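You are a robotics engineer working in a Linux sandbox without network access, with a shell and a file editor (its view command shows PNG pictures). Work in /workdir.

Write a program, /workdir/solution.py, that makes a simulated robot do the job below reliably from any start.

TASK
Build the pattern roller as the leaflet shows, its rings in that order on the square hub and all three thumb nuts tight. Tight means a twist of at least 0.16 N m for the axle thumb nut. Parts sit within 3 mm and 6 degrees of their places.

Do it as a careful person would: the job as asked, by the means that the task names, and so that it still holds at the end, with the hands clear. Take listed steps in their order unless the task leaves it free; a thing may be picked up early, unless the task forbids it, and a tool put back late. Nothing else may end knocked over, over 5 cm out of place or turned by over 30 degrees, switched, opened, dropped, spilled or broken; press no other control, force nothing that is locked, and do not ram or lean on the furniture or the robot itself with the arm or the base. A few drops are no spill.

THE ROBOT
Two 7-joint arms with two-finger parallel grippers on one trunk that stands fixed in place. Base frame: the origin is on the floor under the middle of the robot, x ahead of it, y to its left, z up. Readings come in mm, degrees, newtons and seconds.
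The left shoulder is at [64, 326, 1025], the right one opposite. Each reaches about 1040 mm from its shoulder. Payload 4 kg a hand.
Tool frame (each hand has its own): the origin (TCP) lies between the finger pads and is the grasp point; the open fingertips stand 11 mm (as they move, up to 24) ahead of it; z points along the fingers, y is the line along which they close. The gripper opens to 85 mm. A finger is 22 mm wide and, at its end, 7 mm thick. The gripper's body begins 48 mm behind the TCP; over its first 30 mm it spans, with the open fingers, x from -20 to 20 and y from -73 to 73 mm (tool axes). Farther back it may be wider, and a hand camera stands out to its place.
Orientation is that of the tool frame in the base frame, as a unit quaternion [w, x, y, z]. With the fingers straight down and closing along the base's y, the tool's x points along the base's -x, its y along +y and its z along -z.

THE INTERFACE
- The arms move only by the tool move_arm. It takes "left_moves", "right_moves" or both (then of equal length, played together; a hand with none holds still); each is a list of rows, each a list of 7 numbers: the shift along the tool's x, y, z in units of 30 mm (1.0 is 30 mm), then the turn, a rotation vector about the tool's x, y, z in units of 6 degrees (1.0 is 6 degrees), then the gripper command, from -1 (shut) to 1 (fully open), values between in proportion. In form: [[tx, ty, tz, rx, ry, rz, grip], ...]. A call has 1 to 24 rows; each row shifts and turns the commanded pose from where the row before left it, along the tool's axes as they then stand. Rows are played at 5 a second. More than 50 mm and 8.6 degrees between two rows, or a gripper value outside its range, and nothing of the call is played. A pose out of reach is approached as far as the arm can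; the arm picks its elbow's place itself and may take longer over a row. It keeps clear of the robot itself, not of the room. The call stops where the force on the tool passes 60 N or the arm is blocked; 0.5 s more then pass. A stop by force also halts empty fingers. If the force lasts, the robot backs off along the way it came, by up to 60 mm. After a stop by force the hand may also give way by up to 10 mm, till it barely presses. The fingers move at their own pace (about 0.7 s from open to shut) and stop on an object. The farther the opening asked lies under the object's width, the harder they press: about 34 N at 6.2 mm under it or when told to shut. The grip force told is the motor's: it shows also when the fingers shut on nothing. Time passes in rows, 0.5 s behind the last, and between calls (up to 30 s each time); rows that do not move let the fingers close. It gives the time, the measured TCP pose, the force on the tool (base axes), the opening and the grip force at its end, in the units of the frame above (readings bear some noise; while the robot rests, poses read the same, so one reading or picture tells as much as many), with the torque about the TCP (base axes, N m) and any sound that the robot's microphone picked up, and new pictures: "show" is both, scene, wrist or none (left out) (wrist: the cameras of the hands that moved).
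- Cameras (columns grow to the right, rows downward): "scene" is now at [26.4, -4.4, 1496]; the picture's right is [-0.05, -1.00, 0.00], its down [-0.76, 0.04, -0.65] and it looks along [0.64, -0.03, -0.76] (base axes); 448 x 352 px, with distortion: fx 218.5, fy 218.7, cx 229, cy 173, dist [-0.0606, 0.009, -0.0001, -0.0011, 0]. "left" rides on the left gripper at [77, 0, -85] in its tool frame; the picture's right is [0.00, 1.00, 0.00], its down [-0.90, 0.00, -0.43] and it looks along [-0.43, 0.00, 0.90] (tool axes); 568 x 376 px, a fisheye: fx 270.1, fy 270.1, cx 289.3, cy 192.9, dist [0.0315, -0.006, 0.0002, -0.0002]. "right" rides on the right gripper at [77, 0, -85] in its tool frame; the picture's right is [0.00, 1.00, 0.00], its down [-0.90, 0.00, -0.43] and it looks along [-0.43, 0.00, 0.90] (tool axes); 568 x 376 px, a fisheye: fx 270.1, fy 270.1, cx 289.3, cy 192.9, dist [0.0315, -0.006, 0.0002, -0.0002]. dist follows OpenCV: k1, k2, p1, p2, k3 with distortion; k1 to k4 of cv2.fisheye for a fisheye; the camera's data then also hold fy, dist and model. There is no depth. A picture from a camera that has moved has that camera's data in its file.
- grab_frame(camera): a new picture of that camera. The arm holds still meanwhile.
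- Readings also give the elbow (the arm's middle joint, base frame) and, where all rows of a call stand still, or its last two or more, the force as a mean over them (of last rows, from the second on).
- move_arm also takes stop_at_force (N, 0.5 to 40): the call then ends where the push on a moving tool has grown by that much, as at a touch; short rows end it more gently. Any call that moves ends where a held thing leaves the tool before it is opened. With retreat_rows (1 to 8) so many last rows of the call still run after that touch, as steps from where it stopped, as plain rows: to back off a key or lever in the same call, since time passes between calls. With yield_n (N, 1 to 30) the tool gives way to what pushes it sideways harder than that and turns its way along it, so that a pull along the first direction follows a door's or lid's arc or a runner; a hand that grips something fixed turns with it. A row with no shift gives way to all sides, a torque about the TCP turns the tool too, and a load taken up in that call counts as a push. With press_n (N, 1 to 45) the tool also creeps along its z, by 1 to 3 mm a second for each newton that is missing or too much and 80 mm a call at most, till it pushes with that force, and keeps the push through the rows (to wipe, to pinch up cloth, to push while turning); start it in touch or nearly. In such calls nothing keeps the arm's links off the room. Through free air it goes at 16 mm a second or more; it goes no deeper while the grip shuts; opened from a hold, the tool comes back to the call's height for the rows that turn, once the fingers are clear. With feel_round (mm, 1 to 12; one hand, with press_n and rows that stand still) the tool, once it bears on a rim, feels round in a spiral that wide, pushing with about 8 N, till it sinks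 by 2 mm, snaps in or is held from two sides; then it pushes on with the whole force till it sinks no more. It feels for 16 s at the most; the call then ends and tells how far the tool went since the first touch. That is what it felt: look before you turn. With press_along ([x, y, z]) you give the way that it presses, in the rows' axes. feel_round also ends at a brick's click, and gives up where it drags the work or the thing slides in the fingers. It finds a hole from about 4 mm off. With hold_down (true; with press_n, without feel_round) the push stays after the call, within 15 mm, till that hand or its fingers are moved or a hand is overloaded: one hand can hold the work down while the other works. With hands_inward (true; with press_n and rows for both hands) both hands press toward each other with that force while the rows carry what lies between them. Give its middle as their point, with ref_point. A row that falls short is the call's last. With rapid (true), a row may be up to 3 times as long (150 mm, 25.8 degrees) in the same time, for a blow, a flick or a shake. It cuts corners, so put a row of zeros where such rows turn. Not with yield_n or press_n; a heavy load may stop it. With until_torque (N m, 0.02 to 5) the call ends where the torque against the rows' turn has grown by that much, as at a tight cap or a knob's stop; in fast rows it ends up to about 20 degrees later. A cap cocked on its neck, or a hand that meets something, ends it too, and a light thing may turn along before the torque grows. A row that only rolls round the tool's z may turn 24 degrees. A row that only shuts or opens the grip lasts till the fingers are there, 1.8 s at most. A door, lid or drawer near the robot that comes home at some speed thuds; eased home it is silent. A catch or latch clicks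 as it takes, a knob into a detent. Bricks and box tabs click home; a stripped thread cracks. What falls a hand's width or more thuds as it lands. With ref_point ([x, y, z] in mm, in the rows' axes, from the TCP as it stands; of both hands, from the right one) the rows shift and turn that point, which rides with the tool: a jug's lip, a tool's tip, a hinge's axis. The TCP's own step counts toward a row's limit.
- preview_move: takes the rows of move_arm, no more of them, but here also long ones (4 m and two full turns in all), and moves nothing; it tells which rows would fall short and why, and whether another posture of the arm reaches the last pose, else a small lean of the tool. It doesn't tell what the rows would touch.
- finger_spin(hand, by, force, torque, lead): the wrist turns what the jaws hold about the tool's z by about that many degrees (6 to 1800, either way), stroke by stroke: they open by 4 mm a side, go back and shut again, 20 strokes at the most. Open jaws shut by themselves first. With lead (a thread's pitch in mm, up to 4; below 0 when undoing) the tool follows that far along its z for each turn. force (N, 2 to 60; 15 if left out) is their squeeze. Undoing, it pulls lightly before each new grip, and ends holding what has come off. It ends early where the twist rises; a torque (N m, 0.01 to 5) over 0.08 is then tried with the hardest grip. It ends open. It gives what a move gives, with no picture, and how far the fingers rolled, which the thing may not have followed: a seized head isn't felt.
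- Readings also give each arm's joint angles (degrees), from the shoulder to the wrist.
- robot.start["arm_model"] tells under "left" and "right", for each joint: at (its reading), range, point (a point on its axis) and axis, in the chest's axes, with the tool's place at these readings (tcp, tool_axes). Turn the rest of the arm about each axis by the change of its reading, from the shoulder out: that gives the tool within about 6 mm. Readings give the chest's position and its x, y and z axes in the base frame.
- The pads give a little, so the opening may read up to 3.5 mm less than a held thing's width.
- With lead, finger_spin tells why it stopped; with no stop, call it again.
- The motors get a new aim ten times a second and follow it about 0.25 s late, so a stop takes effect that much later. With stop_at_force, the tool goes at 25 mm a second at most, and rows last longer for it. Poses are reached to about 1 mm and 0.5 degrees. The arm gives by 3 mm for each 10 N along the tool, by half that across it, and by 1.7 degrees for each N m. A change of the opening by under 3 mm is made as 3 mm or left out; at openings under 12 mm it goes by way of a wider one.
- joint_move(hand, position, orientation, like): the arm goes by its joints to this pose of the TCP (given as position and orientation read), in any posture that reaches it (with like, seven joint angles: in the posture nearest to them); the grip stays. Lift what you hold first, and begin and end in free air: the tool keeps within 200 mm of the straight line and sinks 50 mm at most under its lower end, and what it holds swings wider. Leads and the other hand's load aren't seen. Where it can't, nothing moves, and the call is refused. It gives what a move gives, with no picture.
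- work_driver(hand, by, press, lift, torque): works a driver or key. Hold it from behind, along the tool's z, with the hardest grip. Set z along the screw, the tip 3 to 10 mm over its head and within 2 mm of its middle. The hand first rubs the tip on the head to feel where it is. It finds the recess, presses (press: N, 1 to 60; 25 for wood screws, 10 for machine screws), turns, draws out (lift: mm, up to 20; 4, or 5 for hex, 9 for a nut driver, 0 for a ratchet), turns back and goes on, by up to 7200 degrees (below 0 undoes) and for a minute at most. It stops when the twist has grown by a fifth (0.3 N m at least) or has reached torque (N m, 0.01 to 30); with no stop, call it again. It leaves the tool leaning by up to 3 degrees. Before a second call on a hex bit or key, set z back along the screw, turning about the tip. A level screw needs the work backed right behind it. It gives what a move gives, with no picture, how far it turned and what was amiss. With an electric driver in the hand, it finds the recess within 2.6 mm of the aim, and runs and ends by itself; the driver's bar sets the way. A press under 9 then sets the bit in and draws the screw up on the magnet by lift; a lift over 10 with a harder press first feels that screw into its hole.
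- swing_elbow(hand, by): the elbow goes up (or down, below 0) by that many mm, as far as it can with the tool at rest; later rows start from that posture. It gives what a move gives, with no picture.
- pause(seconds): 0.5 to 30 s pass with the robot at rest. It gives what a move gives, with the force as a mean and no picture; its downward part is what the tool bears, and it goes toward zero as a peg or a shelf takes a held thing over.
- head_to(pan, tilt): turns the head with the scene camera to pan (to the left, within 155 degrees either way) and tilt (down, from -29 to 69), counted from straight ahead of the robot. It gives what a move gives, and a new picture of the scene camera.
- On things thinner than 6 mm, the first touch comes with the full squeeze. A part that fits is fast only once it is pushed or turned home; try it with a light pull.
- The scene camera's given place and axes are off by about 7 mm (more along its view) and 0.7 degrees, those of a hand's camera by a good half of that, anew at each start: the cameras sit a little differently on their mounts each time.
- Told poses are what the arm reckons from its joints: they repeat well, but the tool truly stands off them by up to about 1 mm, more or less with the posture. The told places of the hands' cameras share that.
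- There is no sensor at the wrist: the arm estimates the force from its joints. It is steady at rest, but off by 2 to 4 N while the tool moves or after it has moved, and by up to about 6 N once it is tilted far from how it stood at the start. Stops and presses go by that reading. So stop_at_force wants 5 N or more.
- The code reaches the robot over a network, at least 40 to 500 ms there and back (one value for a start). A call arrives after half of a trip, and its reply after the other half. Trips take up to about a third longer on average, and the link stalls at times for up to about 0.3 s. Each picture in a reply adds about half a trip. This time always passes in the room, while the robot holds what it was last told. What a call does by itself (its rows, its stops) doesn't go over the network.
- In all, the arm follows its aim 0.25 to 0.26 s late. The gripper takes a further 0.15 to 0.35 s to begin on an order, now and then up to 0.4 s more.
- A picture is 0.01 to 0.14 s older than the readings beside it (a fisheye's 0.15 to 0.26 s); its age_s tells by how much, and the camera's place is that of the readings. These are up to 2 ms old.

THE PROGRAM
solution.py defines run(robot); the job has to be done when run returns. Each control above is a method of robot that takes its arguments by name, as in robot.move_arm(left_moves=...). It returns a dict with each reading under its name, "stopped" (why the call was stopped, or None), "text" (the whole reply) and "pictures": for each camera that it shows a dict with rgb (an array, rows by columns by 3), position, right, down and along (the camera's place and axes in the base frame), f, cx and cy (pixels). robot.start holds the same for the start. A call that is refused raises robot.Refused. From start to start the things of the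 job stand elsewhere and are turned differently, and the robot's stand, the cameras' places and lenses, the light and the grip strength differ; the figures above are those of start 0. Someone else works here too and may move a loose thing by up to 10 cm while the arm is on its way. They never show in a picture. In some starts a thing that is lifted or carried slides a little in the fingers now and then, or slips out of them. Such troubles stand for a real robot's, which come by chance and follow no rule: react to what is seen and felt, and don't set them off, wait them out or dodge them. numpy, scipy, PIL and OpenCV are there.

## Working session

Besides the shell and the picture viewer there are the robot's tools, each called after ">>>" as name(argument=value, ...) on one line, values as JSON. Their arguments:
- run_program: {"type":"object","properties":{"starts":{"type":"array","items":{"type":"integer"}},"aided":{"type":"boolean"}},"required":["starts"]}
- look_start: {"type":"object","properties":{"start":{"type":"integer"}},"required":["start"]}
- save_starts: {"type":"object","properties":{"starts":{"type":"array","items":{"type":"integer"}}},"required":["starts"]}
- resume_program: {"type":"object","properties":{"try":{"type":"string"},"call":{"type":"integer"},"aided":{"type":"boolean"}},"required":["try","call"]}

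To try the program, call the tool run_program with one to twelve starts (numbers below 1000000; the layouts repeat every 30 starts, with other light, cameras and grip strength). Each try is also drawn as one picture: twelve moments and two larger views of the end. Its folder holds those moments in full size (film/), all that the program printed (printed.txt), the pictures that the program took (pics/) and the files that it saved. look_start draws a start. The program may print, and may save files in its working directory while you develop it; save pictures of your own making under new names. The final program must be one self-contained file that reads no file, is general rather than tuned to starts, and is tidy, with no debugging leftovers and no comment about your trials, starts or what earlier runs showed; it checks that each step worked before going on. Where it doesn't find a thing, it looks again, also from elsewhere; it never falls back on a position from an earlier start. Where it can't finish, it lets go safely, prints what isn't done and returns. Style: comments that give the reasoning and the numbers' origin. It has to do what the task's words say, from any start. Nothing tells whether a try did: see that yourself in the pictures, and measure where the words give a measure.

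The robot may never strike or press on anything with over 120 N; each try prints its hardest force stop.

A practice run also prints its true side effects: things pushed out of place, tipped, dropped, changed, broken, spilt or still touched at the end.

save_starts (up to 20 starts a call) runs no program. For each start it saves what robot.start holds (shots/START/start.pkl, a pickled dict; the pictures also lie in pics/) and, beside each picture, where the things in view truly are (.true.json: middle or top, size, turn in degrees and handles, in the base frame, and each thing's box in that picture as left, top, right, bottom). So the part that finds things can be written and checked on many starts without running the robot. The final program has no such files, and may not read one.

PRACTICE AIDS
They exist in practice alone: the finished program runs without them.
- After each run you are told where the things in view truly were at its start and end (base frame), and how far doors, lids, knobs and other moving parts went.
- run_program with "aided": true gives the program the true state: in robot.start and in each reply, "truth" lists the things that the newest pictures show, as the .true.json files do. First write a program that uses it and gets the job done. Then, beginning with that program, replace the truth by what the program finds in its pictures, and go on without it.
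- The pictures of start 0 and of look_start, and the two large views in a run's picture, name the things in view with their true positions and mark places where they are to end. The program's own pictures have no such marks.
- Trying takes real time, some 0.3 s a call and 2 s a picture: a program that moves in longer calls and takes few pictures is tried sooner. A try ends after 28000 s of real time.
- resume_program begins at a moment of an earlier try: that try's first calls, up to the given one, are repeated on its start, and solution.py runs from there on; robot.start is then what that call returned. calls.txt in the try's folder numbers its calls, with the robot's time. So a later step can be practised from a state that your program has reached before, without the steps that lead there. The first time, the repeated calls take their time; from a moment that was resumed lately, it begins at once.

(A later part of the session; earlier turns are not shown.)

```bash
cd /workdir && cat src/40_job* src/42_build*
```

```text
# ---------------------------------------------------------------- handling the parts

def ahead_of(tool):
    """The level direction toward which the hand's camera side faces."""
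    return unit(np.cross(EZ, tool[:3, 1]))


def distance_between(a, b, kind):
    """How far two poses of a part are apart: at its middle (mm) and in their turn (degrees)."""
    turned = norm(turn_vector(a[:3, :3].T @ b[:3, :3])) if kind.fold else angle_between(a[:3, 2], b[:3, 2])
    return norm(apply(a, kind.shape.middle) - apply(b, kind.shape.middle)), turned


class Handler:
    """Looks for parts, takes them up and sets them down."""

    def __init__(self, robot):
        self.robot, self.bench = robot, Bench()
        self.arms = [Arm(robot, "left"), Arm(robot, "right")]

    def note(self, *words):
        print(f"{max(arm.reply['time_s'] for arm in self.arms):.0f}", *words)

    def use(self, arm):
        """Sends the other arm home before this one moves."""
        for other in self.arms:
            if other is not arm and norm(other.pose[:2, 3] - other.home[:2, 3]) > 40:
                other.park()

    def survey(self, arm, raised=0.0):
        self.use(arm)
        arm.opening, views = 85.0, []
        arm.park()
        for (x, y, z), azimuth, lean in SURVEY:
            arm.move(camera_at((x, y * arm.side, z + raised), azimuth * arm.side, lean), picture=True)
            views.append(arm.view())
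        return views

    def first_look(self, raised):
        """Calibrates both hand cameras on the table's stains, and finds all that stands on it."""
        bench, views = self.bench, []
        for arm in self.arms:
            arm.jump(arm.home)
        for arm in self.arms:
            arm.mount = np.eye(4)
            own = self.survey(arm, raised)
            arm.white = table_tint(own)
            for view in own:
                view.white = arm.white
            arm.mount = calibrate(own)
            views += own
        bench.boards = find_boards(views)
        bench.leaflet = find_leaflet(views, bench.boards)
        self.take_stock(views)
        # A part that wasn't seen might be run into.
        if len(bench.parts()) < sum(kind.count for kind in KINDS.values()):
            self.look_again(50 - raised)

    def look_again(self, raised, step=None):
        self.take_stock([view for arm in self.arms for view in self.survey(arm, raised)], step)

    def empty_hands(self):
        """Frees and lifts both hands. What is still held goes back where it came from."""
        for arm in self.arms:
            arm.move(arm.pose)
            if arm.load and arm.holds():
                self.bench.failed_grips.append(arm.load.pose @ inv(arm.in_hand))
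                self.set_down(arm, arm.load.pose, measure=False)
            elif arm.load or arm.squeeze > 1:
                arm.load = None
                arm.open_to(max(arm.held_gap, arm.gap) + PLAY)
            arm.rise()

    def take_stock(self, views, step=None):
        """Finds the frame and the loose parts anew; those that still lie where they did need no search.

        The part of the step under way may also have fallen onto the frame, or down its post to a gate or its seat.
        """
        bench, cells = self.bench, self.bench.cells
        places = [bench.frame.pose] if bench.frame else []
        frame = [judged(views, bench.built, place, bench.loose, bench.boards) for place in places]
        if not frame or frame[0].score < DOUBTFUL:
            spots = likely_cells(views, KINDS["frame"], cells)
            frame += [judged(views, bench.built, place, [], bench.boards) for _, place in
                      rough_places(views, bench.built, [0], spots, bench.boards)[:12]]
        frame = max(frame, key=by_score, default=None)
        # From afar, the edges between the parts on the frame are faint.
        if not frame or frame.score < (0.36 if bench.fitted else DOUBTFUL):
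            raise Trouble("the frame wasn't found")
        bench.frame = Part(KINDS["frame"], frame.pose)
        before, bench.loose = bench.loose, []
        for part in before:
            now = judged(views, part.kind, part.pose, bench.parts(), bench.boards, expected=True)
            if now.score > SURE and not any(now.overlaps(other) for other in bench.parts()):
                bench.loose.append(now)
        for kind in KINDS.values():
            missing = kind.count - sum(part.kind is kind for part in bench.parts())
            found = find_kind(views, kind, missing, cells, bench.boards, bench.parts()) if missing else []
            if missing and step and kind is step.kind:
                seats = [shift(z=height - step.seat) @ step.seats()[0] for height in (step.seat, *step.gates)]
                for seat in seats:
                    found.append(judged(views, kind, frame.pose @ seat, bench.parts(), [], (1, 1, 3, 2, 2, 10)))
                    # The post hides some of it, and a fit with so little freedom is seldom good by chance.
                    found[-1].score += 0.1
                # It may lie on the frame's base, or on top of hub and plate.
                for level in (5, 108) if sum(part.score > SURE for part in found) < missing else ():
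                    ledge = table_cells([], frame.middle, (56, 56), 4.0) + level * EZ
                    found += find_kind(views, kind, 1, ledge, bench.boards, bench.parts())
            for part in sorted(found, key=by_score, reverse=True):
                if missing and bench.credible(part) and not any(part.overlaps(other) for other in bench.loose):
                    bench.loose.append(part)
                    missing -= 1
        for part in bench.loose:
            part.pose = at_rest(part, bench.boards)
        self.note("stock", f"{frame.score:.2f}", *[f"{p.kind.name[:3]}{p.score * 100:.0f}" for p in bench.loose])

    def check(self, part, plan):
        """Fits a part that rests to the last close pictures of it; tells whether the planned grip still suits it."""
        bench, before, views = self.bench, part.pose, part.views[-3:] + [plan.arm.view()]
        others = [other for other in bench.parts() if other is not part]
        now = judged(views, part.kind, before, others, bench.boards, (4, 4, 1.5, 6, 6, 6), expected=True)
        if now.score < SURE and part is not bench.frame:
            # From afar it may have been taken to lie in another way.
            cells = table_cells(bench.boards, part.middle, (10, 10), 2.0)
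            now = max([now, *find_kind(views, part.kind, 1, cells, bench.boards, others)],
                      key=lambda found: found.score + 0.06 * (found is now))
        # Pictures from one side leave tilt and height in doubt, so these are kept unless they suit clearly worse.
        covers = covers_of(others, part.middle)
        same = fit_pose(views, part.kind.shape, before, (4, 4, 0, 0, 0, 6 * bool(part.kind.fold)), covers,
                        (9, 6, 4, 3, 2, 2))
        now = max(now, Part(part.kind, same, score_of(views, part.kind, same, covers, True) + 0.1), key=by_score)
        now.score = min(score_of(seen, part.kind, now.pose, covers, True) for seen in (views, views[-1:]))
        self.note(f"  look {part.kind.name} s{now.score:.2f} moved %.1f %.1f" % distance_between(now.pose, before, part.kind))
        if now.score < 0.42:
            raise Trouble(f"the {part.kind.name} is no longer where it was")
        part.pose, part.views = at_rest(now, bench.boards), views
        moved, turned = distance_between(part.pose, before, part.kind)
        room = clearance(plan.tool(part, bench.boards), plan.hold.width, bench.obstacles(part))
        return moved < 8 and turned < 10 and room > 0.3

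    def take(self, part, plan):
        """Picks the part up as planned, unless a closer look shows that it lies otherwise; tells whether it did.

        It looks twice on the way down, because the part may have been moved meanwhile.
        """
        arm, tool = plan.arm, plan.tool(part, self.bench.boards)
        self.note(f" plan {part.kind.name} {arm.name} cost {plan.cost:.1f} at {part.middle.round()} tilt {angle_between(part.pose[:3, 2], EZ):.0f} pick {desc(tool)} put {desc(plan.goal @ plan.ideal)}")
        self.use(arm)
        if np.abs(arm.joints[[4, 6]]).max() > 100:
            arm.park()
        arm.opening = plan.hold.width + PLAY
        above, up = at_height(tool, arm.level(tool, tool)), upward(tool)
        # The part shows between the fingers from within their plane. A hand that leans out stands back a little.
        aside = (above - tool)[2, 3] * (up / up[2] - EZ) - 45 * (tool[2, 0] > -0.1) * ahead_of(tool)
        arm.travel(shift(*aside) @ above, then=(above, tool, above), picture=True)
        if not self.check(part, plan):
            return False
        near = shift(*35 * up) @ plan.tool(part, self.bench.boards)
        arm.go(at_height(near, above[2, 3]), near, step=25, picture=True)
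        if not self.check(part, plan):
            return False
        self.close_on(part, plan)
        return True

    def close_on(self, part, plan):
        arm, tool, width = plan.arm, plan.tool(part, self.bench.boards), plan.hold.width
        arm.feel(*[shift(*z * upward(tool)) @ tool for z in (25, 5, 2.5, 0)], force=8)
        arrived = norm(arm.pose[:3, 3] - tool[:3, 3]) < 3
        if arrived:
            arm.load = part
            # The foam is squeezed by 8 mm only, with 2 N or so, and gets a second to yield.
            arm.open_to(width - 8 if arm.holds_foam else 0, rows=5 if arm.holds_foam else 1)
        self.note(f"  grip {arrived} gap {arm.gap} {arm.squeeze}N F{arm.force} {arm.reply['stopped'] or ''}")
        # The pads give, so the opening reads up to 3.5 mm under the width.
        if not (arrived and (arm.holds_foam or -5 < arm.gap - width < 2)):
            arm.load = None
            arm.open_to(width + PLAY)
            raise Trouble(f"the fingers didn't get round the {part.kind.name}")
        # Closing has centred the part between the pads; along them it is where it was.
        arm.held_gap = arm.gap
        arm.in_hand = shift(*(inv(arm.pose) @ tool)[:3, 3] * [1, 0, 1]) @ inv(tool) @ part.pose
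        if part is not self.bench.frame:
            self.bench.loose.remove(part)
        arm.go(shift(z=18) @ arm.pose, step=4.5 if arm.holds_foam else 9, picture=arm.holds_foam)
        if arm.holds_foam:
            self.measure_in_hand(arm, arm.view())

    def measure_in_hand(self, arm, view, covers=()):
        """Fits the held part's pose. Between the pads it can only slide, and turn about their normal or its axis."""
        kind, place = arm.load.kind, arm.pose @ arm.in_hand
        arm.check_load()
        closing, twist = arm.pose[:3, 1], np.eye(4)
        if kind.name == "foam":
            kind, twist = squeezed_foam(min(55, round(arm.gap))), spin(heading(closing @ place[:3, :3]))
            place = place @ twist
        across = unit(np.cross(closing, place[:3, 2]))
        pads = arm.pose[:3, 3] + arm.pose[:3, 2] * 10
        axes = pose(pads, np.c_[across, closing, np.cross(across, closing)])
        spread = (2, 0.4, 2, 0.4, 3, 3 if kind.name in ("leaf", "flower", "spacer") else 0.4)
        # So near the camera, a fit reaches only 2 mm; hence the many starts. The least change is the likeliest.
        best = Part(kind, place, -1)
        for slid, tipped in product((0, 5, 10, 15, 20), (0, 10, -10, 20, -20)):
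            for aside in (0, 2.5, -2.5):
                start = shift(*aside * across - slid * EZ) @ about(pads, turn(tipped * closing)) @ place
                fitted = fit_pose([view], kind.shape, start, spread, covers, (8, 6, 4, 3, 2, 2), axes)
                change = sum(distance_between(fitted, place, kind))
                doubt = min(0.1, 0.02 * change) + 0.002 * change
                best = max(best, Part(kind, fitted, agreement([view], kind, fitted, covers)[0] - doubt), key=by_score)
            if best.score > 0.6:
                break
        self.note(f"  hand s{best.score:.2f} {(c := inv(axes) @ best.pose @ inv(place) @ axes)[:3, 3]} {turn_vector(c[:3, :3])}")
        # A nut's scalloped rim, which mirrors the dark fingers, matches its round model but poorly.
        if best.score < (0.15 if kind.name == "nut" else 0.3):
            raise Trouble(f"the {kind.name} isn't seen in the fingers")
        arm.in_hand = inv(arm.pose) @ best.pose @ inv(twist)

    def let_go(self, arm):
        """Opens the fingers a little and lifts the hand straight off; gives the part at the pose where it was left."""
        part, width = arm.load, 55 if arm.holds_foam else arm.gap
        part.pose, part.views, arm.load = arm.pose @ arm.in_hand, [], None
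        arm.open_to(width + PLAY)
        arm.go(shift(*20 * upward(arm.pose)) @ arm.pose, step=10)
        return part

    def set_down(self, arm, goal, measure=True):
        tool = goal @ inv(arm.in_hand)
        arm.travel(shift(z=25) @ tool, then=(tool,), tops=self.bench.tops(arm.load), picture=measure)
        if measure:
            self.measure_in_hand(arm, arm.view())
        tool = goal @ inv(arm.in_hand)
        arm.feel(*[shift(z=z) @ tool for z in (20, 6, 4, 2, 0.5, -1)], force=7)
        self.note(f"  down {arm.pose[:3, 3] - tool[:3, 3]} F{arm.force} {arm.reply['stopped'] or ''}")
        if measure and not arm.holds_foam and arm.pose[2, 3] > tool[2, 3] + 5:
            self.bench.taken_ground.extend(apply(goal, arm.load.kind.shape.skin))
            raise Trouble(f"something lies where the {arm.load.kind.name} was to stand")
        part = self.let_go(arm)
        if part.kind.name in ("bush", "handle"):
            part.pose = toppled(part)
        part.pose = at_rest(part, self.bench.boards)
        if part is not self.bench.frame:
            self.bench.loose.append(part)

    def draw_clear(self, part):
        """Sets the shut fingertips on a part that is hemmed in, and draws or rolls it 30 mm toward free ground."""
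        bench, skin, strokes = self.bench, part.skin, []
        points = bench.obstacles(part)
        top = skin[np.argmin(np.linalg.norm(skin - part.middle - 200 * EZ, axis=1))]
        for way in np.c_[circle(30, sides=12), np.zeros(12)]:
            # A ground that it rests on stays at a distance of 0, so only what stands higher than that counts.
            above = points[points[:, 2] > skin[:, 2].min() + 3]
            rooms = [part.kind.shape.distance(apply(inv(shift(*k * way) @ part.pose), above)).min() for k in (0, 0.5, 1)]
            if min(rooms[1:]) < min(rooms[0], 1) or top[0] + way[0] < bench.edge + 40:
                continue
            for arm, azimuth, lean in product(self.arms, range(0, 360, 30), (0, 20, 40)):
                # A round part rolls half as far as the fingers go, so they start behind its top.
                tool = pose(top - 0.2 * way, leaning(azimuth, lean)) @ shift(z=-tip_ahead(0))
                cost = arm.strain(tool) + lean / 20 + way[0] / 30 - np.minimum(rooms, 25).sum() / 5
                strokes.append((cost, arm, tool, way))
< truncated lines 261-406 >
...plan.arm, plan.goal)

    def measure_frame(self, view, covers=()):
        """Fits the frame's pose. It stands loose, so a part that rubs on a post may drag it beyond one fit's reach."""
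        bench, fits = self.bench, []
        covers = [*covers, *covers_of(bench.loose + bench.placed("handle", "nut"), bench.frame.middle)]
        for x, y, yaw in [(0, 0, 0), *product((-4, 4), (-4, 4), (-4, 4))]:
            start = shift(x, y) @ about(bench.frame.middle, turn(yaw * EZ)) @ bench.frame.pose
            place = fit_pose([view], bench.built.shape, start, (4, 4, 0.7, 0, 0, 4), covers, (9, 6, 4, 3, 2, 2))
            fits.append(Part(bench.built, place, score_of([view], bench.built, place, covers)))
            if fits[-1].score > 0.6:
                break
        best = max(fits, key=by_score)
        self.note(f"  frame s{best.score:.2f} n{len(fits)} {best.pose[:3, 3] - bench.frame.pose[:3, 3]} {heading(best.pose[:3, 0]):.1f}")
        if best.score < 0.4:
            raise Trouble("the frame is no longer where it was")
        bench.frame.pose = best.pose

    def sight(self, arm, step, seat):
        """Looks at the held part and the frame in one picture, so that the camera's errors drop out of the aim.

        The part waits right over its post, where the camera looks through its bore and a slip does least harm.
        Only the foam, which would hide the frame from there, waits 60 mm short.
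        """
        tool = self.bench.frame.pose @ seat @ inv(arm.in_hand)
        above = shift(z=THREAD_TOP + 12 - step.seat) @ tool
        waiting = shift(*-60 * (step.kind.name == "foam") * ahead_of(above)) @ above
        arm.travel(waiting, then=(above, tool, above), tops=self.bench.tops(None), picture=True)
        view = arm.view()
        self.measure_in_hand(arm, view)
        self.measure_frame(view, [(step.kind.shape, arm.pose @ arm.in_hand)])

    def confirm(self, arm, step, seat):
        """Looks at the part on its post from above and aside, where a wrong height shows as a shift."""
        bench = self.bench
        above = at_height(arm.pose, max(arm.pose[2, 3], arm.level(arm.pose, arm.pose)))
        arm.move(above, shift(*-65 * ahead_of(above)) @ above, picture=True)
        view = arm.view()
        self.measure_frame(view, [(step.kind.shape, bench.frame.pose @ seat)])
        place, covers = bench.frame.pose @ seat, covers_of(bench.parts(), bench.frame.middle)
        fitted = fit_pose([view], step.kind.shape, place, (0.5, 0.5, 5, 0, 0, 3 * bool(step.kind.fold)), covers)
        (edges, colour), high = agreement([view], step.kind, fitted, covers), fitted[2, 3] - place[2, 3]
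        self.note(f"  confirm {edges:.2f} {colour:.2f} dz {high:.1f} yaw {heading((fitted @ inv(place))[:3, 0]):.1f}")
        # In flat light the white bush shows little more than its outline and its colour.
        # A part can't sit too low: such a fit has taken its lower rim for the upper one.
        if edges < (0.25 if colour > 0.6 else 0.45) or high > 5:
            raise Trouble(f"the {step.kind.name} isn't seen at its seat")

    def lower(self, arm, step, seat):
        """Lowers the held part to its seat, pecking round where it lands on a rim; tells whether it got there."""
        def tool(height, offset):
            return shift(*offset, height - step.seat) @ self.bench.frame.pose @ seat @ inv(arm.in_hand)

        def height():
            return (arm.pose @ arm.in_hand - self.bench.frame.pose @ seat)[2, 3] + step.seat

        nut = step.kind.name == "nut"
        if nut:
            # The picture leaves a nut's height in doubt, and it catches only 8 mm below the thread's tip. So it is
            # first touched on that tip, 4 mm aside, and moved along the line of sight by what that shows.
            arm.feel(*[tool(THREAD_TOP + z, 4 * arm.pose[:2, 1]) for z in np.arange(9, -8, -1.5)], force=7)
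            ray = (arm.pose @ (arm.in_hand - CAMERA))[:3, 3]
            self.note(f"  probe h{height():.1f} F{arm.force}")
            arm.in_hand = inv(arm.pose) @ shift(*ray / ray[2] * (THREAD_TOP - height())) @ arm.pose @ arm.in_hand
            arm.move(shift(z=8) @ arm.pose)
        # The last stretch before the tip already goes down, so the joints' friction lags as it will from there on.
        arm.go(*[tool(THREAD_TOP + z, (0, 0)) for z in (14, 6)[not arm.holds_foam:]], step=4)
        # Heights are known to 3 mm, and no rim that could hold a part up is within 8 mm of its seat.
        centre, peck, stuck, home, end = np.zeros(2), 0, np.inf, step.seat + 5, step.seat - (4.5 if nut else 2.5)
        while peck < len(PECKS):
            offset = centre + PECKS[peck]
            if peck:
                arm.move(shift(z=4) @ arm.pose, tool(stuck + 4, offset))
            # A stop takes hold a quarter of a second late: rows of 1.5 mm keep the push at a rim under 12 N.
            marks = [z for z in np.arange(height() - 1.5, end, -1.5)
                     if min(abs(z - gate) for gate in (*step.gates, step.seat)) < 4.5]
            arm.feel(*[tool(z, offset) for z in marks + [end]], force=step.push + 5 * (peck > 6))
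            self.note(f"  lower h{height():.1f}/{step.seat} off{offset} F{arm.force} {(arm.reply['stopped'] or '')[:16]}")
            arm.check_load()
            if arm.holds_foam or (home <= height() < stuck - 4 and not nut):
                # It may have slid in the fingers. Low on its post it can't always be seen, and is taken not to have.
                with suppress(Trouble if height() < 105 else ()):
                    self.measure_in_hand(arm, arm.view(), [(self.bench.built.shape, self.bench.frame.pose)])
            # A nut's height has been felt to a millimetre: one that sinks past the thread's start is the wrong way up.
            if nut and height() < step.seat - 3:
                raise Trouble("the nut doesn't catch on its thread")
            if height() < home:
                return True
            if height() < stuck - 4:
                centre, peck, stuck = offset, 0, height()
            peck += 1
        return False

    def fit(self, step):
        bench = self.bench
        parts = [part for part in bench.loose if part.kind is step.kind]
        if not parts:
            raise Trouble(f"the {step.kind.name} wasn't found")
        goals = [(bench.frame.pose @ seat, 0.0) for seat in step.seats()]
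        # After a trouble, one may be found at its seat already.
        for part in parts:
            for seat, (place, _) in zip(step.seats(), goals):
                off = part.middle - apply(place, step.kind.shape.middle)
                if norm(off[:2]) < 3.5 and -9 < off[2] < 3.5 and distance_between(part.pose, place, step.kind)[1] < 10:
                    bench.loose.remove(part)
                    return bench.add(Part(step.kind, seat))
        # One that hangs on the post is in the way of any other.
        post = apply(bench.frame.pose, [*step.post, 0])
        plan = self.fetch([part for part in parts if norm((part.middle - post)[:2]) < 8] or parts, goals, True)
        arm, seat = plan.arm, inv(bench.frame.pose) @ plan.goal
        for _ in range(2):
            self.sight(arm, step, seat)
            if self.lower(arm, step, seat):
                self.let_go(arm)
                self.confirm(arm, step, seat)
                return bench.add(Part(step.kind, seat))
        raise Trouble(f"the {step.kind.name} doesn't go down its post")

    def attempt(self, action, step=None):
        """Does the action. After a trouble it looks over the whole table, from two heights in turn, and tries anew."""
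        for number in range(TRIES):
            raised = 50 * (number % 3 == 2)
            try:
                if number:
                    self.empty_hands()
                if not self.bench.frame:
                    self.first_look(raised)
                elif number:
                    self.look_again(raised, step)
                return action()
            except self.setbacks as trouble:
                self.note("TROUBLE", trouble)
                if number == TRIES - 1:
                    raise
                print("Looking again:", str(trouble).split(";")[0])

    def hold_frame(self):
        """Takes the frame with the right hand. Closing on the handle also sets that square, within its play."""
        arm, bench = self.arms[1], self.bench
        grip, width = (STEADYING, 29) if bench.placed("handle") else (BY_THE_POST, 11.6)
        self.use(arm)
        arm.opening, tool = width + 3 * PLAY, bench.frame.pose @ grip
        arm.travel(at_height(tool, arm.level(tool, tool)), then=(tool,), picture=True)
        self.measure_frame(arm.view())
        arm.go(shift(z=35) @ bench.frame.pose @ grip, step=25, picture=True)
        self.measure_frame(arm.view())
        tool = bench.frame.pose @ grip
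        if arm.feel(shift(z=5) @ tool, tool, force=8):
            arm.open_to(0)
        self.note(f" handle gap {arm.gap} F{arm.force} J{arm.joints}")
        if not -5 < arm.gap - width < 2:
            raise Trouble("the fingers didn't get hold of the frame")

    def free_frame(self):
        arm = self.arms[1]
        arm.open_to(arm.gap + 3 * PLAY)
        arm.go(at_height(arm.pose, arm.level(arm.pose, arm.pose)), picture=True)

    def make_room(self, part):
        """Slides the frame away from a part that lies too near it for any grip. Else the part is drawn clear."""
        arm, bench = self.arms[1], self.bench
        points, start = bench.obstacles(bench.frame), bench.frame.pose
        outline = np.vstack([built.skin for built in [bench.frame, *bench.placed(*KINDS)]])[:, :2] - part.middle[:2]

        def room(way):
            return bench.built.shape.distance(apply(inv(shift(*way) @ start), points)).min()

        def apart(way):
            return np.linalg.norm(outline + way, axis=1).min()

        # What lies on the frame would only ride along.
        least, now = min(room((0, 0)), 3), apart((0, 0))
        ways = [way for way in np.vstack([circle(30, sides=16), circle(60, sides=16)])
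                if 4 < now < 30 + part.kind.shape.radius and apart(way) > now + 15
                and all(room(passed) >= least for passed in np.linspace(0.2 * way, way, 5))
                and start[0, 3] + way[0] > bench.edge + 50 and self.finishing_strain(shift(*way) @ start) < 6]
        if not ways:
            return self.draw_clear(part)
        self.hold_frame()
        before = arm.pose
        # The frame is light: a push of 15 N is more than its friction, and means that something is in its way.
        arm.feel(shift(*max(ways, key=apart)) @ before, force=15)
        bench.frame.pose = shift(*(arm.pose - before)[:2, 3]) @ bench.frame.pose
        self.note(f"  slid {(arm.pose - before)[:3, 3]} F{arm.force} {arm.reply['stopped'] or ''}")
        self.free_frame()

    def misfit(self, view, part, covers):
        """Score, height (mm) and turn (degrees) by which a fitted part is off its place on the frame."""
        place, spread = self.bench.frame.pose @ part.pose, (0.4, 0.4, 4, 0, 0, 3 * bool(part.kind.fold))
        fits = [fit_pose([view], part.kind.shape, shift(z=z) @ place, spread, covers, axes=place) for z in (0, 4, 8)]
        scores = [agreement([view], part.kind, fitted, covers)[0] for fitted in fits]
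        change = fits[np.argmax(scores)] @ inv(place)
        self.note(f"  misfit {part.kind.name} s{max(scores):.2f} dz {change[2, 3]:.1f} yaw {heading(change[:3, 0]):.1f}")
        return max(scores), change[2, 3], heading(change[:3, 0])

    def tighten(self, post):
        """Runs a nut down with the left hand, until it is seen on the plate and has twice withstood the twist."""
        arm, bench, nut = self.arms[0], self.bench, Part(KINDS["nut"], shift(*post, NUT_HOME))
        withstood = 0
        while self.spins_left:
            arm.opening, tool = 27.4 + PLAY, turning_grip(arm, bench.frame.pose, post, NUT_CAUGHT)
            arm.travel(shift(z=25) @ tool, then=(tool,), picture=True)
            view = arm.view()
            self.measure_frame(view)
            score, high, _ = self.misfit(view, nut, covers_of([bench.frame], bench.frame.middle))
            if score < 0.4:
                raise Trouble("a nut isn't seen on its post")
            # Seen from above, its height is known to 3 mm; one that jammed as it caught would be 7 mm too high.
            if withstood >= 2 and high < 4.5:
                return
            tool = turning_grip(arm, bench.frame.pose, post, NUT_HOME + max(high, 0))
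            arm.feel(shift(z=16) @ tool, shift(z=5) @ tool, tool, force=8)
            self.spins_left -= 1
            arm.read(self.robot.finger_spin(hand=arm.name, by=1800, lead=PITCH, torque=TWIST))
            brief(arm, f"spin z{arm.pose[2, 3] - tool[2, 3]:.1f} R F{np.array(arm.reply['right_ft_force'])}")  # DEV
            withstood = withstood + 1 if "torque asked" in (arm.reply["stopped"] or "") else 0
        raise Trouble("a nut doesn't get tight")

    def tighten_nuts(self):
        """The frame is too light to stay put under a nut's twist, so the right hand holds it meanwhile."""
        self.arms[1].park()
        self.hold_frame()
        while self.slack:
            self.tighten(self.slack[-1])
            self.slack.pop()
        self.free_frame()

    def square_handle(self):
        """The twist has turned the frame within the handle's play of 5 degrees; this takes that back."""
        arm, bench = self.arms[1], self.bench
        handle = next(part for part in bench.fitted if part.kind.name == "handle")
        for _ in range(3):
            self.hold_frame()
            self.free_frame()
            view = arm.view()
            self.measure_frame(view)
            score, _, turned = self.misfit(view, handle, [(bench.built.shape, bench.frame.pose)])
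            if score > 0.4 and abs(turned) < 3.5:
                return
        raise Trouble("the handle doesn't point straight away from the axles")

    def withdraw(self):
        """Leaves the hands empty and clear of the work, as far as they can still be moved."""
        for action in (self.empty_hands, self.empty_hands, *[arm.park for arm in self.arms]):
            with suppress(*self.setbacks):
                action()


def run(robot):
    builder = Builder(robot)
    work = [("stand the frame where both arms reach it", builder.place_frame, None),
            *[(f"fit the {step}", partial(builder.fit, step), step) for step in STEPS],
            ("tighten the three nuts", builder.tighten_nuts, None),
            ("set the handle square", builder.square_handle, None)]
    try:
        while work:
            builder.note("STEP", work[0][0], dump(builder, len(work)) or "")
            builder.attempt(*work[0][1:])
            work.pop(0)
        print("The roller is built and its three nuts are tight.")
    except builder.setbacks as trouble:
        print(f"Stopped: {trouble}. Not done:", "; ".join(name for name, _, _ in work))
    builder.withdraw()
```

```bash
cd /workdir && sed -n 240,322p src/40_job.py && sed -n 1,90p src/42_build.py
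```

```text
            part.pose = toppled(part)
        part.pose = at_rest(part, self.bench.boards)
        if part is not self.bench.frame:
            self.bench.loose.append(part)

    def draw_clear(self, part):
        """Sets the shut fingertips on a part that is hemmed in, and draws or rolls it 30 mm toward free ground."""
        bench, skin, strokes = self.bench, part.skin, []
        points = bench.obstacles(part)
        top = skin[np.argmin(np.linalg.norm(skin - part.middle - 200 * EZ, axis=1))]
        for way in np.c_[circle(30, sides=12), np.zeros(12)]:
            # A ground that it rests on stays at a distance of 0, so only what stands higher than that counts.
            above = points[points[:, 2] > skin[:, 2].min() + 3]
            rooms = [part.kind.shape.distance(apply(inv(shift(*k * way) @ part.pose), above)).min() for k in (0, 0.5, 1)]
            if min(rooms[1:]) < min(rooms[0], 1) or top[0] + way[0] < bench.edge + 40:
                continue
            for arm, azimuth, lean in product(self.arms, range(0, 360, 30), (0, 20, 40)):
                # A round part rolls half as far as the fingers go, so they start behind its top.
                tool = pose(top - 0.2 * way, leaning(azimuth, lean)) @ shift(z=-tip_ahead(0))
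                cost = arm.strain(tool) + lean / 20 + way[0] / 30 - np.minimum(rooms, 25).sum() / 5
                strokes.append((cost, arm, tool, way))
        for cost, arm, tool, way in sorted(strokes, key=lambda stroke: stroke[0]):
            # Pressed from above, a part that lies high on the frame might tip that over.
            if np.isfinite(cost) and top[2] < BOARD + 60 and all(
                    clearance(shift(*k * way - 3 * EZ) @ tool, 0, points, bench.boards) > 1 for k in (0, 0.5, 1)):
                self.note(f" draw {part.kind.name} {arm.name} {desc(tool)} {way} cost {cost:.1f}")
                self.use(arm)
                arm.opening = 0.0
                arm.travel(shift(z=20) @ tool, then=(tool, shift(*way) @ tool))
                # A hard part stops the hand at 6 N; the foam gives by 6 mm with 2 N.
                arm.feel(*[shift(z=z) @ tool for z in np.arange(9, -7, -1.5)], force=6)
                self.note(f"  press {(arm.pose - tool)[2, 3]:.1f} F{arm.force} {(arm.reply['stopped'] or '')[:16]}")
                arm.move(shift(*way) @ arm.pose, step=5, stop_at_force=15)
                self.note(f"  drawn {(arm.pose - tool)[:3, 3]} F{arm.force} {(arm.reply['stopped'] or '')[:16]}")
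                return arm.rise()

    def spare_places(self, part, like):
        """Goals within easy reach where a part can wait for a new grip, on its way to a pose like this one.

        It is stood up if that can be done. Else it is laid on its side so that it can be stood up from there.
        One that stands on its wrong end and has no room for that either is only moved.
        """
        kind, goals, tops = part.kind, [], self.bench.tops(part, 10)
        ends = [np.eye(3), turn(180 * EX)][:1 + kind.flips]
        attitudes = [like[:3, :3] @ end for end in ends]
        if kind.fold != 1:
            tilts = [tilt for tilt in kind.tilts if 80 < tilt < 120]
            if kind.name == "bush":
                # The hand can't lean as far as the bush must turn, so it is let go just past its tipping points.
                tilts += [30, 130] if like[2, 2] > 0 else [80]
            twist = heading(part.pose[2, :3])
            roll = turn(-(90 * round(twist / 90) if kind.name == "hub" else twist) * EZ)
            attitudes += [turn(-tilt * EY) @ roll for tilt in tilts]
        if kind.name == "handle" and abs(part.pose[2, 2]) < 0.7:
            # Nor can it roll the handle off its side by 90 degrees. Its block tips at 49, so 65 are enough.
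            attitudes += [R @ turn(roll * EX) for R in attitudes for roll in (-25, 25)]
        if not kind.flips and part.pose[2, 2] * like[2, 2] < -0.85:
            attitudes.append(like[:3, :3] @ turn(180 * EX))
        turns = [turn(yaw * EZ) @ R for R in attitudes for yaw in ALL_ROUND]
        grid, body = (range(520, 760, 15), range(-420, 421, 15)), np.vstack([s.corners for s in hand_solids(40)[10:]])
        for R, (places, costs) in zip(turns, self.bench.resting_places(part, turns, *grid, kind.shape.corners, 60)):
            middles = places[:, :3] @ np.r_[kind.shape.middle, 1]
            costs += (np.hypot(middles[:, 0] - 590, middles[:, 1] - 190 * np.sign(part.middle[1])) / 200) ** 2
            if abs(R[2, 2]) < 0.8:
                # To stand it up, the hand comes with its camera toward the part's top and leans back.
                tools, strains = places.copy(), []
                for end in ends:
                    axes = leaning(heading(R @ end @ like[2, :3]), -30)
                    tools[:, :3, :3], tools[:, :3, 3], points = axes, middles, middles[:, None] + body @ axes.T
                    blocked = (lookup(tops, points) > points[..., 2] - 15).any(1)
                    strains += [arm.strain(tools) + 5 * blocked for arm in self.arms]
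                costs += 2 + 2 * (abs(part.pose[2, 2]) < 0.8) + np.min(strains, 0)
            elif not kind.flips and R[2, 2] * like[2, 2] < 0:
                costs += 9
            elif kind.fold == 1:
                costs += (angle_between(R[:, 0], like[:3, 0]) / 60) ** 2
            goals += [(places[k], costs[k]) for k in np.argsort(costs)[:7:3] if np.isfinite(costs[k])]
        # A bush or a nut that stands on either end can be laid down toward any side.
        spins = range(0, 360, 30) if kind.name in ("bush", "nut") and abs(part.pose[2, 2]) > 0.9 else [0]
        # The pads of a leaning hand reach below a nut or the handle, which may have to be let go just above the ground.
        gaps = {"nut": (0, 3), "handle": (0, 3, 6)}.get(kind.name, (0,))
        return [(shift(z=gap) @ place @ spin(angle), cost + gap / 3)
                for place, cost in goals for angle in spins for gap in gaps]


# ---------------------------------------------------------------- building

# With its axles this far to the left of straight ahead, the frame turns its handle toward the right arm.
FRAME_HEADING = 60
# On the frame: the hand that steadies it lies low along the handle, 40 mm clear of the one that turns the nuts.
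STEADYING = shift(-90, 0, 55) @ pose(R=leaning(0, 64)) @ shift(z=-6)
# Until the handle is on, the hand takes the square post instead, and leans just enough to clear the rings.
BY_THE_POST = shift(z=98) @ pose(R=leaning(0, 35)) @ shift(z=-10)
TRIES = 9
# N m: half as much again as the 0.16 that is asked, and half of what the pads can hand on to a nut's rim.
TWIST = 0.25
# Where to try next (mm) when a part has landed on a rim instead of going over it: two rings of six and twelve.
PECKS = np.vstack([[0, 0], circle(0.9, sides=6), circle(1.8, sides=12)])


def turning_grip(arm, frame, post, height):
    """The upright hand round a nut whose foot is at this height, the fingertips 2.5 mm short of that foot."""
    foot = apply(frame, [*post, height])
    return pose(foot + (2.5 + tip_ahead(27.4)) * EZ, leaning(heading(foot - arm.shoulder), 0))


class Builder(Handler):
    """Puts the parts on the frame and tightens the nuts."""

    def __init__(self, robot):
        super().__init__(robot)
        # The last two come from a fit that breaks down on pictures with next to nothing in them.
        self.setbacks = (Trouble, robot.Refused, ValueError, cv2.error)
        # A nut's six turns take three calls of finger_spin, and a fourth shows that it is tight; ten are to spare.
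        self.slack, self.spins_left = list(POSTS), 22

    def finishing_strain(self, frame):
        """How awkward it is to tighten the nuts with the frame at this pose."""
        left, right = self.arms
        return right.strain(frame @ STEADYING) + max(left.strain(turning_grip(left, frame, post, NUT_HOME))
                                                     for post in POSTS)

    def frame_places(self):
        """Goals for the frame between the boards: within both arms' reach, and well in from the table's edge."""
        bench = self.bench
        outline = np.vstack([SHAPES["frame"].corners, apply(spin(180), SHAPES["handle"].corners)])
        places, costs = next(bench.resting_places(bench.frame, [turn(FRAME_HEADING * EZ)], range(560, 720, 10),
                                                  bench.middle[1] + np.arange(-100, 101, 10), outline, 90))
        x, y = places[:, :2, 3].T
        costs += (np.maximum(0, bench.edge + 150 - x) / 70) ** 2 + (np.maximum(0, y - 20) / 60) ** 2
        costs += [self.finishing_strain(place) for place in places]
        if not np.isfinite(costs).any():
            raise Trouble("there is no free place for the frame")
        return [(places[k], costs[k] - costs.min()) for k in np.argsort(costs)[:5]]

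    def fetch(self, parts, goals, fitting):
        """Takes the handiest of these parts, by way of setting it down elsewhere if that is much easier."""
        def planned(part, places, fitting):
            plan = best_plan(self.bench, self.arms, part, places, fitting)
            # A nut's tilt doesn't show in the fingers, so one that leans is better laid on level ground first.
            if fitting and part.kind.name == "nut" and (part.pose[2, 2] < 0.97 or at_edge(part, self.bench.boards)):
                plan.cost += 10
            return plan

        part = min(parts, key=lambda part: (planned(part, goals, fitting).cost, part.middle[0]))
        for number in range(10):
            plan = direct = planned(part, goals, fitting)
            if direct.cost > 4:
                plan = min(direct, planned(part, self.spare_places(part, goals[0][0]), False),
                           key=lambda plan: plan.cost + max(4, 2 * number) * (plan is not direct))
            if not plan.arm:
                if part is not self.bench.frame:
                    self.make_room(part)
                raise Trouble(f"there is no room to grip the {part.kind.name}")
            # A grip counts as failed until it has worked, so that a new try after a trouble comes from another side.
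            self.bench.failed_grips.append(plan.tool(part, self.bench.boards))
            taken = self.take(part, plan)
            self.bench.failed_grips.pop()
            if taken:
                if plan is direct:
                    return plan
                self.set_down(plan.arm, plan.goal)
        raise Trouble(f"no grip suits the {part.kind.name}")

    def place_frame(self):
        plan = self.fetch([self.bench.frame], self.frame_places(), False)
        self.set_down(plan.arm, plan.goal)

    def measure_frame(self, view, covers=()):
        """Fits the frame's pose. It stands loose, so a part that rubs on a post may drag it beyond one fit's reach."""
        bench, fits = self.bench, []
        covers = [*covers, *covers_of(bench.loose + bench.placed("handle", "nut"), bench.frame.middle)]
        for x, y, yaw in [(0, 0, 0), *product((-4, 4), (-4, 4), (-4, 4))]:
```

```bash
cd /workdir && cat src/t14.py src/t12.py mk.sh fin.py tro.sh; cat src/32_bench.py src/34_grips.py src/36_steps.py
```

```text
_run=run; TAIL=1
Builder.tighten_nuts = lambda self: None
def main(robot):
    rng=np.random.default_rng(int(abs(robot.start['left_position'][0]*robot.start['right_position'][1]*10))+1)
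    drops=set(rng.choice(16,3,replace=False).tolist()); push={int(rng.integers(1,16))}
    go,fit=Arm.go,Builder.fit; S={'armed':False}
    def go2(arm,*poses,**o):
        if S['armed'] and arm.load and len(poses)>2:
            S['armed']=False; k=int(rng.uniform(0.1,1)*len(poses))
            arm.move(*poses[:max(k,1)]); g=arm.gap; arm.open_to(g+14,rows=3)
            if not arm.holds_foam: arm.move(shift(z=40)@arm.pose); arm.open_to(0)
            else: arm.load=None
            print('DROP at',arm.pose[:3,3],k,len(poses))
            raise Trouble('dropped on purpose')
        return go(arm,*poses,**o)
    def fit2(j,step):
        n=STEPS.index(step)
        if n in push:
            push.clear(); a=rng.uniform(0,360); b=j.bench
            fake=Part(KINDS['nut'],b.frame.pose@shift(43,0,0)@spin(a)@shift(60,0,0)); j.make_room(fake); raise Trouble('pushed on purpose')
        if n in drops: drops.remove(n); S['armed']=True
        fit(j,step)
    Arm.go,Builder.fit=go2,fit2
    _run(robot)
TAIL=1
Builder.tighten_nuts = lambda self: None
Builder.square_handle = lambda self: None
main=run
#!/bin/sh
cat src/[0-9]*.py src/$1.py src/dev_tail.py > solution.py; python3 -m pyflakes solution.py 2>/dev/null; python3 -c "import ast;ast.parse(open('solution.py').read())"
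import glob,re,ast,sys
s=''.join(open(f).read() for f in sorted(glob.glob('src/[0-9]*.py')))
s,n=re.subn(r'    def note\(self, \*words\):\n.*\n\n','',s); assert n==1
s=''.join(l for l in s.splitlines(True) if not re.match(r'\s*(self|builder)\.note\(',l) and not l.rstrip().endswith('# DEV'))
ast.parse(s); assert not re.search(r'\b(note|dump|brief|desc)\(',s)
out=sys.argv[1] if sys.argv[1:] else 'solution.py'
open(out,'w').write(s)
for k,l in enumerate(s.splitlines(),1):
    if len(l)>120: print(k,len(l),l.strip())
print(len(s.splitlines()),'lines')
#!/bin/sh
for d in $(ls -d runs/$1_* | sort -t t -k3 -n); do echo "== $d $(tail -n1 $d/notes.txt | cut -c1-40)"; sed 's/; the commanded.*//' $d/notes.txt | awk '/STEP/{s=$5" "$(NF-1)} /TROUBLE|refused/{print "["s"] " substr($0,1,130)}'; done


# ---------------------------------------------------------------- what is known of the bench

# Camera places, azimuths and leans of the left hand for a look over its half of the table; the right one mirrors them.
SURVEY = (((600, 470, 1030), 15, 35), ((740, 400, 1030), 0, 40), ((760, 200, 1030), -20, 35),
          ((660, 40, 1030), -45, 35), ((520, 120, 1020), -10, 50), ((560, 260, 1020), -55, 55),
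          ((570, 330, 1080), 0, 30))


class Bench:
    """The boards, the loose parts, and the frame with what has been fitted to it."""

    def __init__(self):
        self.boards, self.leaflet, self.frame = [], None, None
        self.loose, self.fitted = [], []
        self.built = KINDS["frame"]
        self.failed_grips, self.taken_ground = [], []

    def add(self, part):
        """Notes a part as fitted (its pose is on the frame), and makes one shape of all that is built."""
        self.fitted.append(part)
        # The handle has play on its post, and the nuts move down theirs: these can't serve to find the frame.
        solids = [solid.moved(part.pose) for part in self.fitted for solid in part.kind.shape.solids
                  if part.kind.name not in ("handle", "nut")]
        self.built = Kind("frame", 1, (ANY,) * 3, (0,), 1, False, Shape(*SHAPES["frame"].solids, *solids))

    def placed(self, *names):
        """The fitted parts of these kinds, at their poses in the room."""
        return [Part(part.kind, self.frame.pose @ part.pose) for part in self.fitted if part.kind.name in names]

    def parts(self):
        return self.loose + [self.frame] + self.placed(*KINDS)

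    def credible(self, part):
        """Whether a find is to be believed: the cup can pass for a nut, and a fold of the white cloth for a bush."""
        if part.kind.name == "bush":
            # The cloth begins some 45 mm beyond the left board.
            return part.score > (SURE if part.middle[1] > self.boards[0][1, 3] + 175 else DOUBTFUL)
        return part.score > DOUBTFUL and not any(map(part.within, FIXTURES, self.boards))

    def obstacles(self, but):
        """Points on everything that a hand could meet, but this part and what is fitted to it."""
        points = [part.skin for part in (self.loose if but is self.frame else self.parts()) if part is not but]
        for board, fixtures in zip(self.boards, FIXTURES):
            points += [apply(board, fixtures.skin), apply(board, SHAPES["board"].points)]
        # The leaflet is 410 mm wide and leans back.
        across, up = np.meshgrid(np.arange(-216, 217, 12.0), np.arange(0, 330, 12.0))
        points.append(apply(self.leaflet, np.dstack([0.2 * up - 5, across, up]).reshape(-1, 3)))
        return np.vstack(points)

    def tops(self, but, grown=18):
        """A map of the greatest height within so many millimetres of each cell."""
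        points, tops = self.obstacles(but), np.full(MAP_SIZE, BOARD, np.float32)
        np.maximum.at(tops, map_cells(points), points[:, 2])
        return cv2.dilate(tops, disc(2 * grown + 1))

    @property
    def middle(self):
        """The point between the boards. The table ends 178 mm before it and 470 mm to its right."""
        return (self.boards[0][:2, 3] + self.boards[1][:2, 3]) / 2

    @property
    def edge(self):
        return self.middle[0] - 178

    @property
    def cells(self):
        """All places on the table where a part may lie."""
        return table_cells(self.boards, self.middle + [80, 60], (260, 530), 4.0)

    def resting_places(self, part, turns, xs, ys, outline, room_wanted):
        """For each turn of the part: its poses on level, free ground over a grid, and how cramped each is.

        outline holds the points, in the part's frame, that need the room.
        """
        shape, spots = part.kind.shape, np.dstack(np.meshgrid(xs, ys, [0.0])).reshape(-1, 1, 3)
        bare = (self.tops(part, 0) < BOARD + 2).astype(np.uint8)
        bare[map_cells(np.reshape(self.taken_ground, (-1, 3)))] = 0
        rooms = cv2.distanceTransform(bare, cv2.DIST_L2, 5)
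        for R in turns:
            feet = spots + (shape.corners - shape.middle) @ R.T
            low, high = ground(self.boards, feet, -8).min(1), ground(self.boards, feet, 8).max(1)
            room = lookup(rooms, spots + (outline - shape.middle) @ R.T).min(1)
            places = np.tile(pose(R=R), (len(spots), 1, 1))
            places[:, :3, 3] = spots[:, 0] - R @ shape.middle + np.outer(low - feet[0, :, 2].min(), EZ)
            # Beyond the boards there is a cloth on one side, and the table's end on the other.
            free = (feet[..., 0].min(1) > self.edge + 20) & (np.abs(feet[..., 1] - self.middle[1]).max(1) < 400)
            free &= (low == high) & (room > 12)
            yield places[free], 3 * np.maximum(0, 1 - room[free] / room_wanted) ** 2


# ---------------------------------------------------------------- choosing a grip

# The fingers come down on a part, and let go of it, this much wider than it is.
PLAY = 11


@lru_cache(None)
def hand_faces(gap):
    """All faces of the hand in one table. Only the pads are known to the millimetre: the rest is grown."""
    solids = hand_solids(gap)
    grown = [0, 0] + [1] * 8 + [3] * (len(solids) - 10)
    return (np.vstack([s.normals for s in solids]).T, np.concatenate([s.offsets + g for s, g in zip(solids, grown)]),
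            np.cumsum([0] + [len(s.normals) for s in solids[:-1]]), np.vstack([s.corners for s in solids]),
            np.concatenate([[g] * len(s.corners) for s, g in zip(solids, grown)]))


def clearance(tool, width, points, boards=()):
    """How near the hand, open or round a thing of this width, comes to the points; 0 if it meets the ground."""
    local = apply(inv(tool), points)
    local = local[(np.abs(local - [20, 0, -160]) < [95, 88, 195]).all(1)]
    nearest = 10.0
    for gap in (round(width) + 3, round(width) + PLAY):
        normals, offsets, firsts, corners, grown = hand_faces(gap)
        corners = apply(tool, corners)
        if boards and (corners[:, 2] - 2 * grown - ground(boards, corners, 1.5)).min() < 0.8:
            return 0.0
        nearest = np.maximum.reduceat(local @ normals - offsets, firsts, axis=1).min(initial=nearest)
    return nearest


ALL_ROUND, SQUARELY = range(0, 360, 15), range(0, 360, 90)
# Below 0 the camera is on the hand's low side. From both ends of a part, these go all the way round.
LEANS = (-75, -60, -45, -30, -15, 0, 12, 24, 35, 45, 55, 64, 72, 90)


def upward(tools):
    """The direction in the plane of the pads that is nearest to straight up."""
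    closing = tools[..., :3, 1]
    up = EZ - closing[..., 2:] * closing
    return up / (np.linalg.norm(up, axis=-1, keepdims=True) + 1e-9)


class Hold:
    """Where a part may be held: faces this far apart that run from z0 to z1 along the z of place.

    Without azimuths it is round. below is how far the fingertips may reach past z0. lean is the best
    angle between fingers and bore: at 35 degrees the camera looks along it and the posts pass in front of the palm.
    """

    def __init__(self, name, width, z0, z1, azimuths=None, lean=35, place=np.eye(4), below=-2):
        self.name, self.width, self.z0, self.z1 = name, width, z0, z1
        self.azimuths, self.lean, self.place, self.below = azimuths, lean, place, below

    @cached_property
    def tools(self):
        """Tool poses in the hold's frame that keep the hand off the rest of the part."""
        found, length, skin = [], self.z1 - self.z0, apply(inv(self.place), SHAPES[self.name].skin)
        for lean in LEANS:
            # The axis enters the pad at its tip; the more the hand leans, the nearer to its low corner.
            entry = np.array([-9.5 * np.clip(lean / 24, -1, 1), 0, tip_ahead(self.width) - max(0, abs(lean) - 45) / 4])
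            for height in np.linspace(-self.below, 0.55 * length, 1 if length < 15 else 4):
                tool = shift(z=self.z0 + height) @ pose(R=leaning(0, lean)) @ shift(*-entry)
                for end in (np.eye(4), shift(z=self.z0 + self.z1) @ spin(180, EX)):
                    for azimuth in self.azimuths or [0]:
                        turned = end @ spin(azimuth) @ tool
                        if clearance(turned, self.width, skin) > 0.8:
                            found += [turned] if self.azimuths else [spin(a) @ turned for a in ALL_ROUND]
        return np.array(found)

    def grips(self, part):
        """Tool poses in the part's frame. Round holds are turned so that some of them close exactly level."""
        twist = 0 if self.azimuths else heading((part.pose @ self.place)[2, :3])
        return self.place @ spin(twist) @ self.tools

    def backed_off(self, part, grips, boards):
        """The grips, each drawn up between the pads as far as it takes to keep the hand 1.2 mm off the ground."""
        tools, lift = part.pose @ grips, 0.0
        for gap in (round(self.width) + 3, round(self.width) + PLAY):
            corners, grown = hand_faces(gap)[3:]
            corners = corners @ tools[:, :3, :3].swapaxes(1, 2) + tools[:, None, :3, 3]
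            lift = np.maximum(lift, (ground(boards, corners, 2.0) + 1.2 + 2 * grown - corners[..., 2]).max(1))
        up = upward(tools)
        tools[:, :3, 3] += up * (lift / np.maximum(up[:, 2], 0.1))[:, None]
        return inv(part.pose) @ tools

    def costs(self, grips, fitting):
        """Low for grips with much of the faces well within the pads; for fitting, a good lean counts too."""
        line = apply(self.place, np.outer(np.arange(self.z0 + 0.5, self.z1), EZ))
        x, _, z = np.moveaxis((line - grips[:, None, :3, 3]) @ grips[:, :3, :3], -1, 0)
        back = tip_ahead(self.width) - z
        # A round part is touched along one line only; flat faces reach to both sides of it.
        depth = np.minimum(11 - np.abs(x), np.minimum(back, 37.5 - back)) + (5 if self.azimuths else 0)
        contact = np.clip(depth / 3, 0, 1).sum(1)
        lean = np.degrees(np.arctan(-grips[:, 2, 0] / (grips[:, 2, 2] + 1e-9)))
        # Held by its grip with its bore toward the hand's back, the handle leaves bore and frame out of the picture.
        blind = np.sum(grips[:, :2, 3] * grips[:, :2, 0], 1) > 40
        awkward = ((lean - self.lean) / 30) ** 2 + 8 * grips[:, 2, 1] ** 2 + 20 * blind
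        cost = 2 * np.maximum(0, 1 - contact / min(14, len(line) - 3)) + awkward * (1 if fitting else 0.1)
        return np.where(contact > 2.5, cost, np.inf)


HOLDS = (
    # The frame's weight hangs to one side of its square post: the pads bear that only if they close that way.
    Hold("frame", 11.6, 60, 100, (90, 270), 25),
    Hold("sleeve", 26, 0, 35), Hold("bush", 17.8, 8, 21), Hold("bush", 28, 0, 8), Hold("hub", 20, 40, 100, SQUARELY),
    Hold("leaf", 57, 0, 24), Hold("flower", 57, 0, 28), Hold("spacer", 44, 0, 8), Hold("foam", 55, 38, 62),
    Hold("handle", 26, 0, 30, (0, 180)), Hold("handle", 29, 55, 90, lean=12, place=ALONG_HANDLE),
    Hold("plate", 28, 0, 6, (0, 180), 0, shift(22), below=5), Hold("nut", 27.4, 4.5, 14, lean=24, below=2.5))


class Plan:
    """Which arm takes a part, how, and in which of the allowed poses it leaves it."""

    def __init__(self, arm, hold, ideal, goal, cost):
        self.arm, self.hold, self.ideal, self.goal, self.cost = arm, hold, ideal, goal, cost

    def tool(self, part, boards):
        """Where the hand must be to grip the part as it is now known to lie."""
        return part.pose @ self.hold.backed_off(part, self.ideal[None], boards)[0]


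def best_plan(bench, arms, part, goals, fitting):
    """The easiest grip that has room both where the part lies and at one of the goals (pose, cost).

    Where there is none, the plan has no arm and an infinite cost.
    """
    places = np.reshape([place for place, _ in goals], (-1, 4, 4))
    extra = np.array([cost for _, cost in goals])
    points, known, best = bench.obstacles(part), {}, Plan(None, None, None, None, 14.0)

    def crowding(tool, width):
        key = (width, *np.round(tool[:3, 1:].ravel() * np.tile([50, 50, 2], 3)))
        if key not in known:
            room = clearance(tool, width, points, bench.boards)
            known[key] = np.inf if room < 0.8 else 2 * (max(0.0, 8 - room) / 7) ** 2
        return known[key]

    for arm, hold in ((arm, hold) for hold in HOLDS if hold.name == part.kind.name for arm in arms):
        ideal = hold.grips(part)
        ideal = ideal[np.isfinite(arm.strain(part.pose @ ideal)) & (np.abs((part.pose @ ideal)[:, 2, 1]) < 0.75)]
        grips = hold.backed_off(part, ideal, bench.boards)
        taking, leaving = part.pose @ grips, places[:, None] @ grips
        again = sum(3.0 * (np.abs(taking - tool)[:, :3] < [0.4, 0.4, 0.4, 15]).all((1, 2))
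                    for tool in bench.failed_grips)
        totals = hold.costs(grips, fitting) + again + arm.strain(taking) + arm.strain(leaving) + extra[:, None]
        # A hand that closes askew, at either end, comes near the ground and has to be slid off sideways.
        totals += 5 * (taking[:, 2, 1] ** 2 + leaving[..., 2, 1] ** 2)
        for goal, k in zip(*np.unravel_index(np.argsort(totals, axis=None), totals.shape)):
            if totals[goal, k] >= best.cost:
                break
            cost = totals[goal, k] + crowding(taking[k], hold.width)
            if cost < best.cost:
                cost += crowding(leaving[goal, k], hold.width)
            if cost < best.cost:
                best = Plan(arm, hold, ideal[k], places[goal], cost)
    return best if best.arm else Plan(None, None, None, None, np.inf)


# ---------------------------------------------------------------- the leaflet's steps

THREAD_TOP = 127.0
# A nut that is set on its thread catches there, six turns of 1.25 mm above the plate.
NUT_CAUGHT, NUT_HOME, PITCH = 118.5, 111.0, 1.25


class Step:
    """One part on one post. seat is the height of its lower face on the frame when it is home.

    gates are the heights at which that face has to find its way over something: the thread's tip,
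    the shoulder below it, the hub's top, a bush's neck or a neighbour. push (N) is what it may take on the
    way: the force reading wanders by 4 N, and the foam rubs on the bushes' necks.
    """

    def __init__(self, name, post, seat, gates, upside_down=False, push=7):
        self.kind, self.post, self.seat, self.upside_down = KINDS[name], post, seat, upside_down
        self.gates, self.push = (THREAD_TOP, *gates), push

    def __str__(self):
        post = ("tie post", "ring axle", "foam axle")[POSTS.index(self.post)]
        return f"{self.kind.name} on the {post} at {self.seat} mm"

    def seats(self):
        """All poses on the frame that count as home. Square parts keep square with the frame."""
        kind = self.kind
        over = shift(z=kind.height) @ spin(180, EX)
        ends = [np.eye(4), over] if kind.flips else [over] if self.upside_down else [np.eye(4)]
        yaws = {"handle": [180], "plate": [0]}.get(kind.name, SQUARELY if kind.fold else ALL_ROUND)
        return [shift(*self.post, self.seat) @ spin(yaw) @ end for yaw in yaws for end in ends]


# In the leaflet's order. Each seat is the sum of the heights of what lies under the part on its post.
STEPS = (
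    Step("sleeve", TIE, 5, [102]), Step("bush", FOAM_AXLE, 5, [104]), Step("hub", RING_AXLE, 5, [104]),
    Step("leaf", RING_AXLE, 9, [105]), Step("spacer", RING_AXLE, 33, [105]), Step("flower", RING_AXLE, 41, [105]),
    Step("spacer", RING_AXLE, 69, [105]), Step("leaf", RING_AXLE, 77, [105]),
    Step("foam", FOAM_AXLE, 13, [101, 26], push=14), Step("bush", FOAM_AXLE, 84, [104, 97], upside_down=True, push=10),
    Step("handle", TIE, 40, [102]), Step("sleeve", TIE, 70, [102]), Step("plate", TIE, 105, []),
    *[Step("nut", post, NUT_CAUGHT, []) for post in (FOAM_AXLE, RING_AXLE, TIE)])
```

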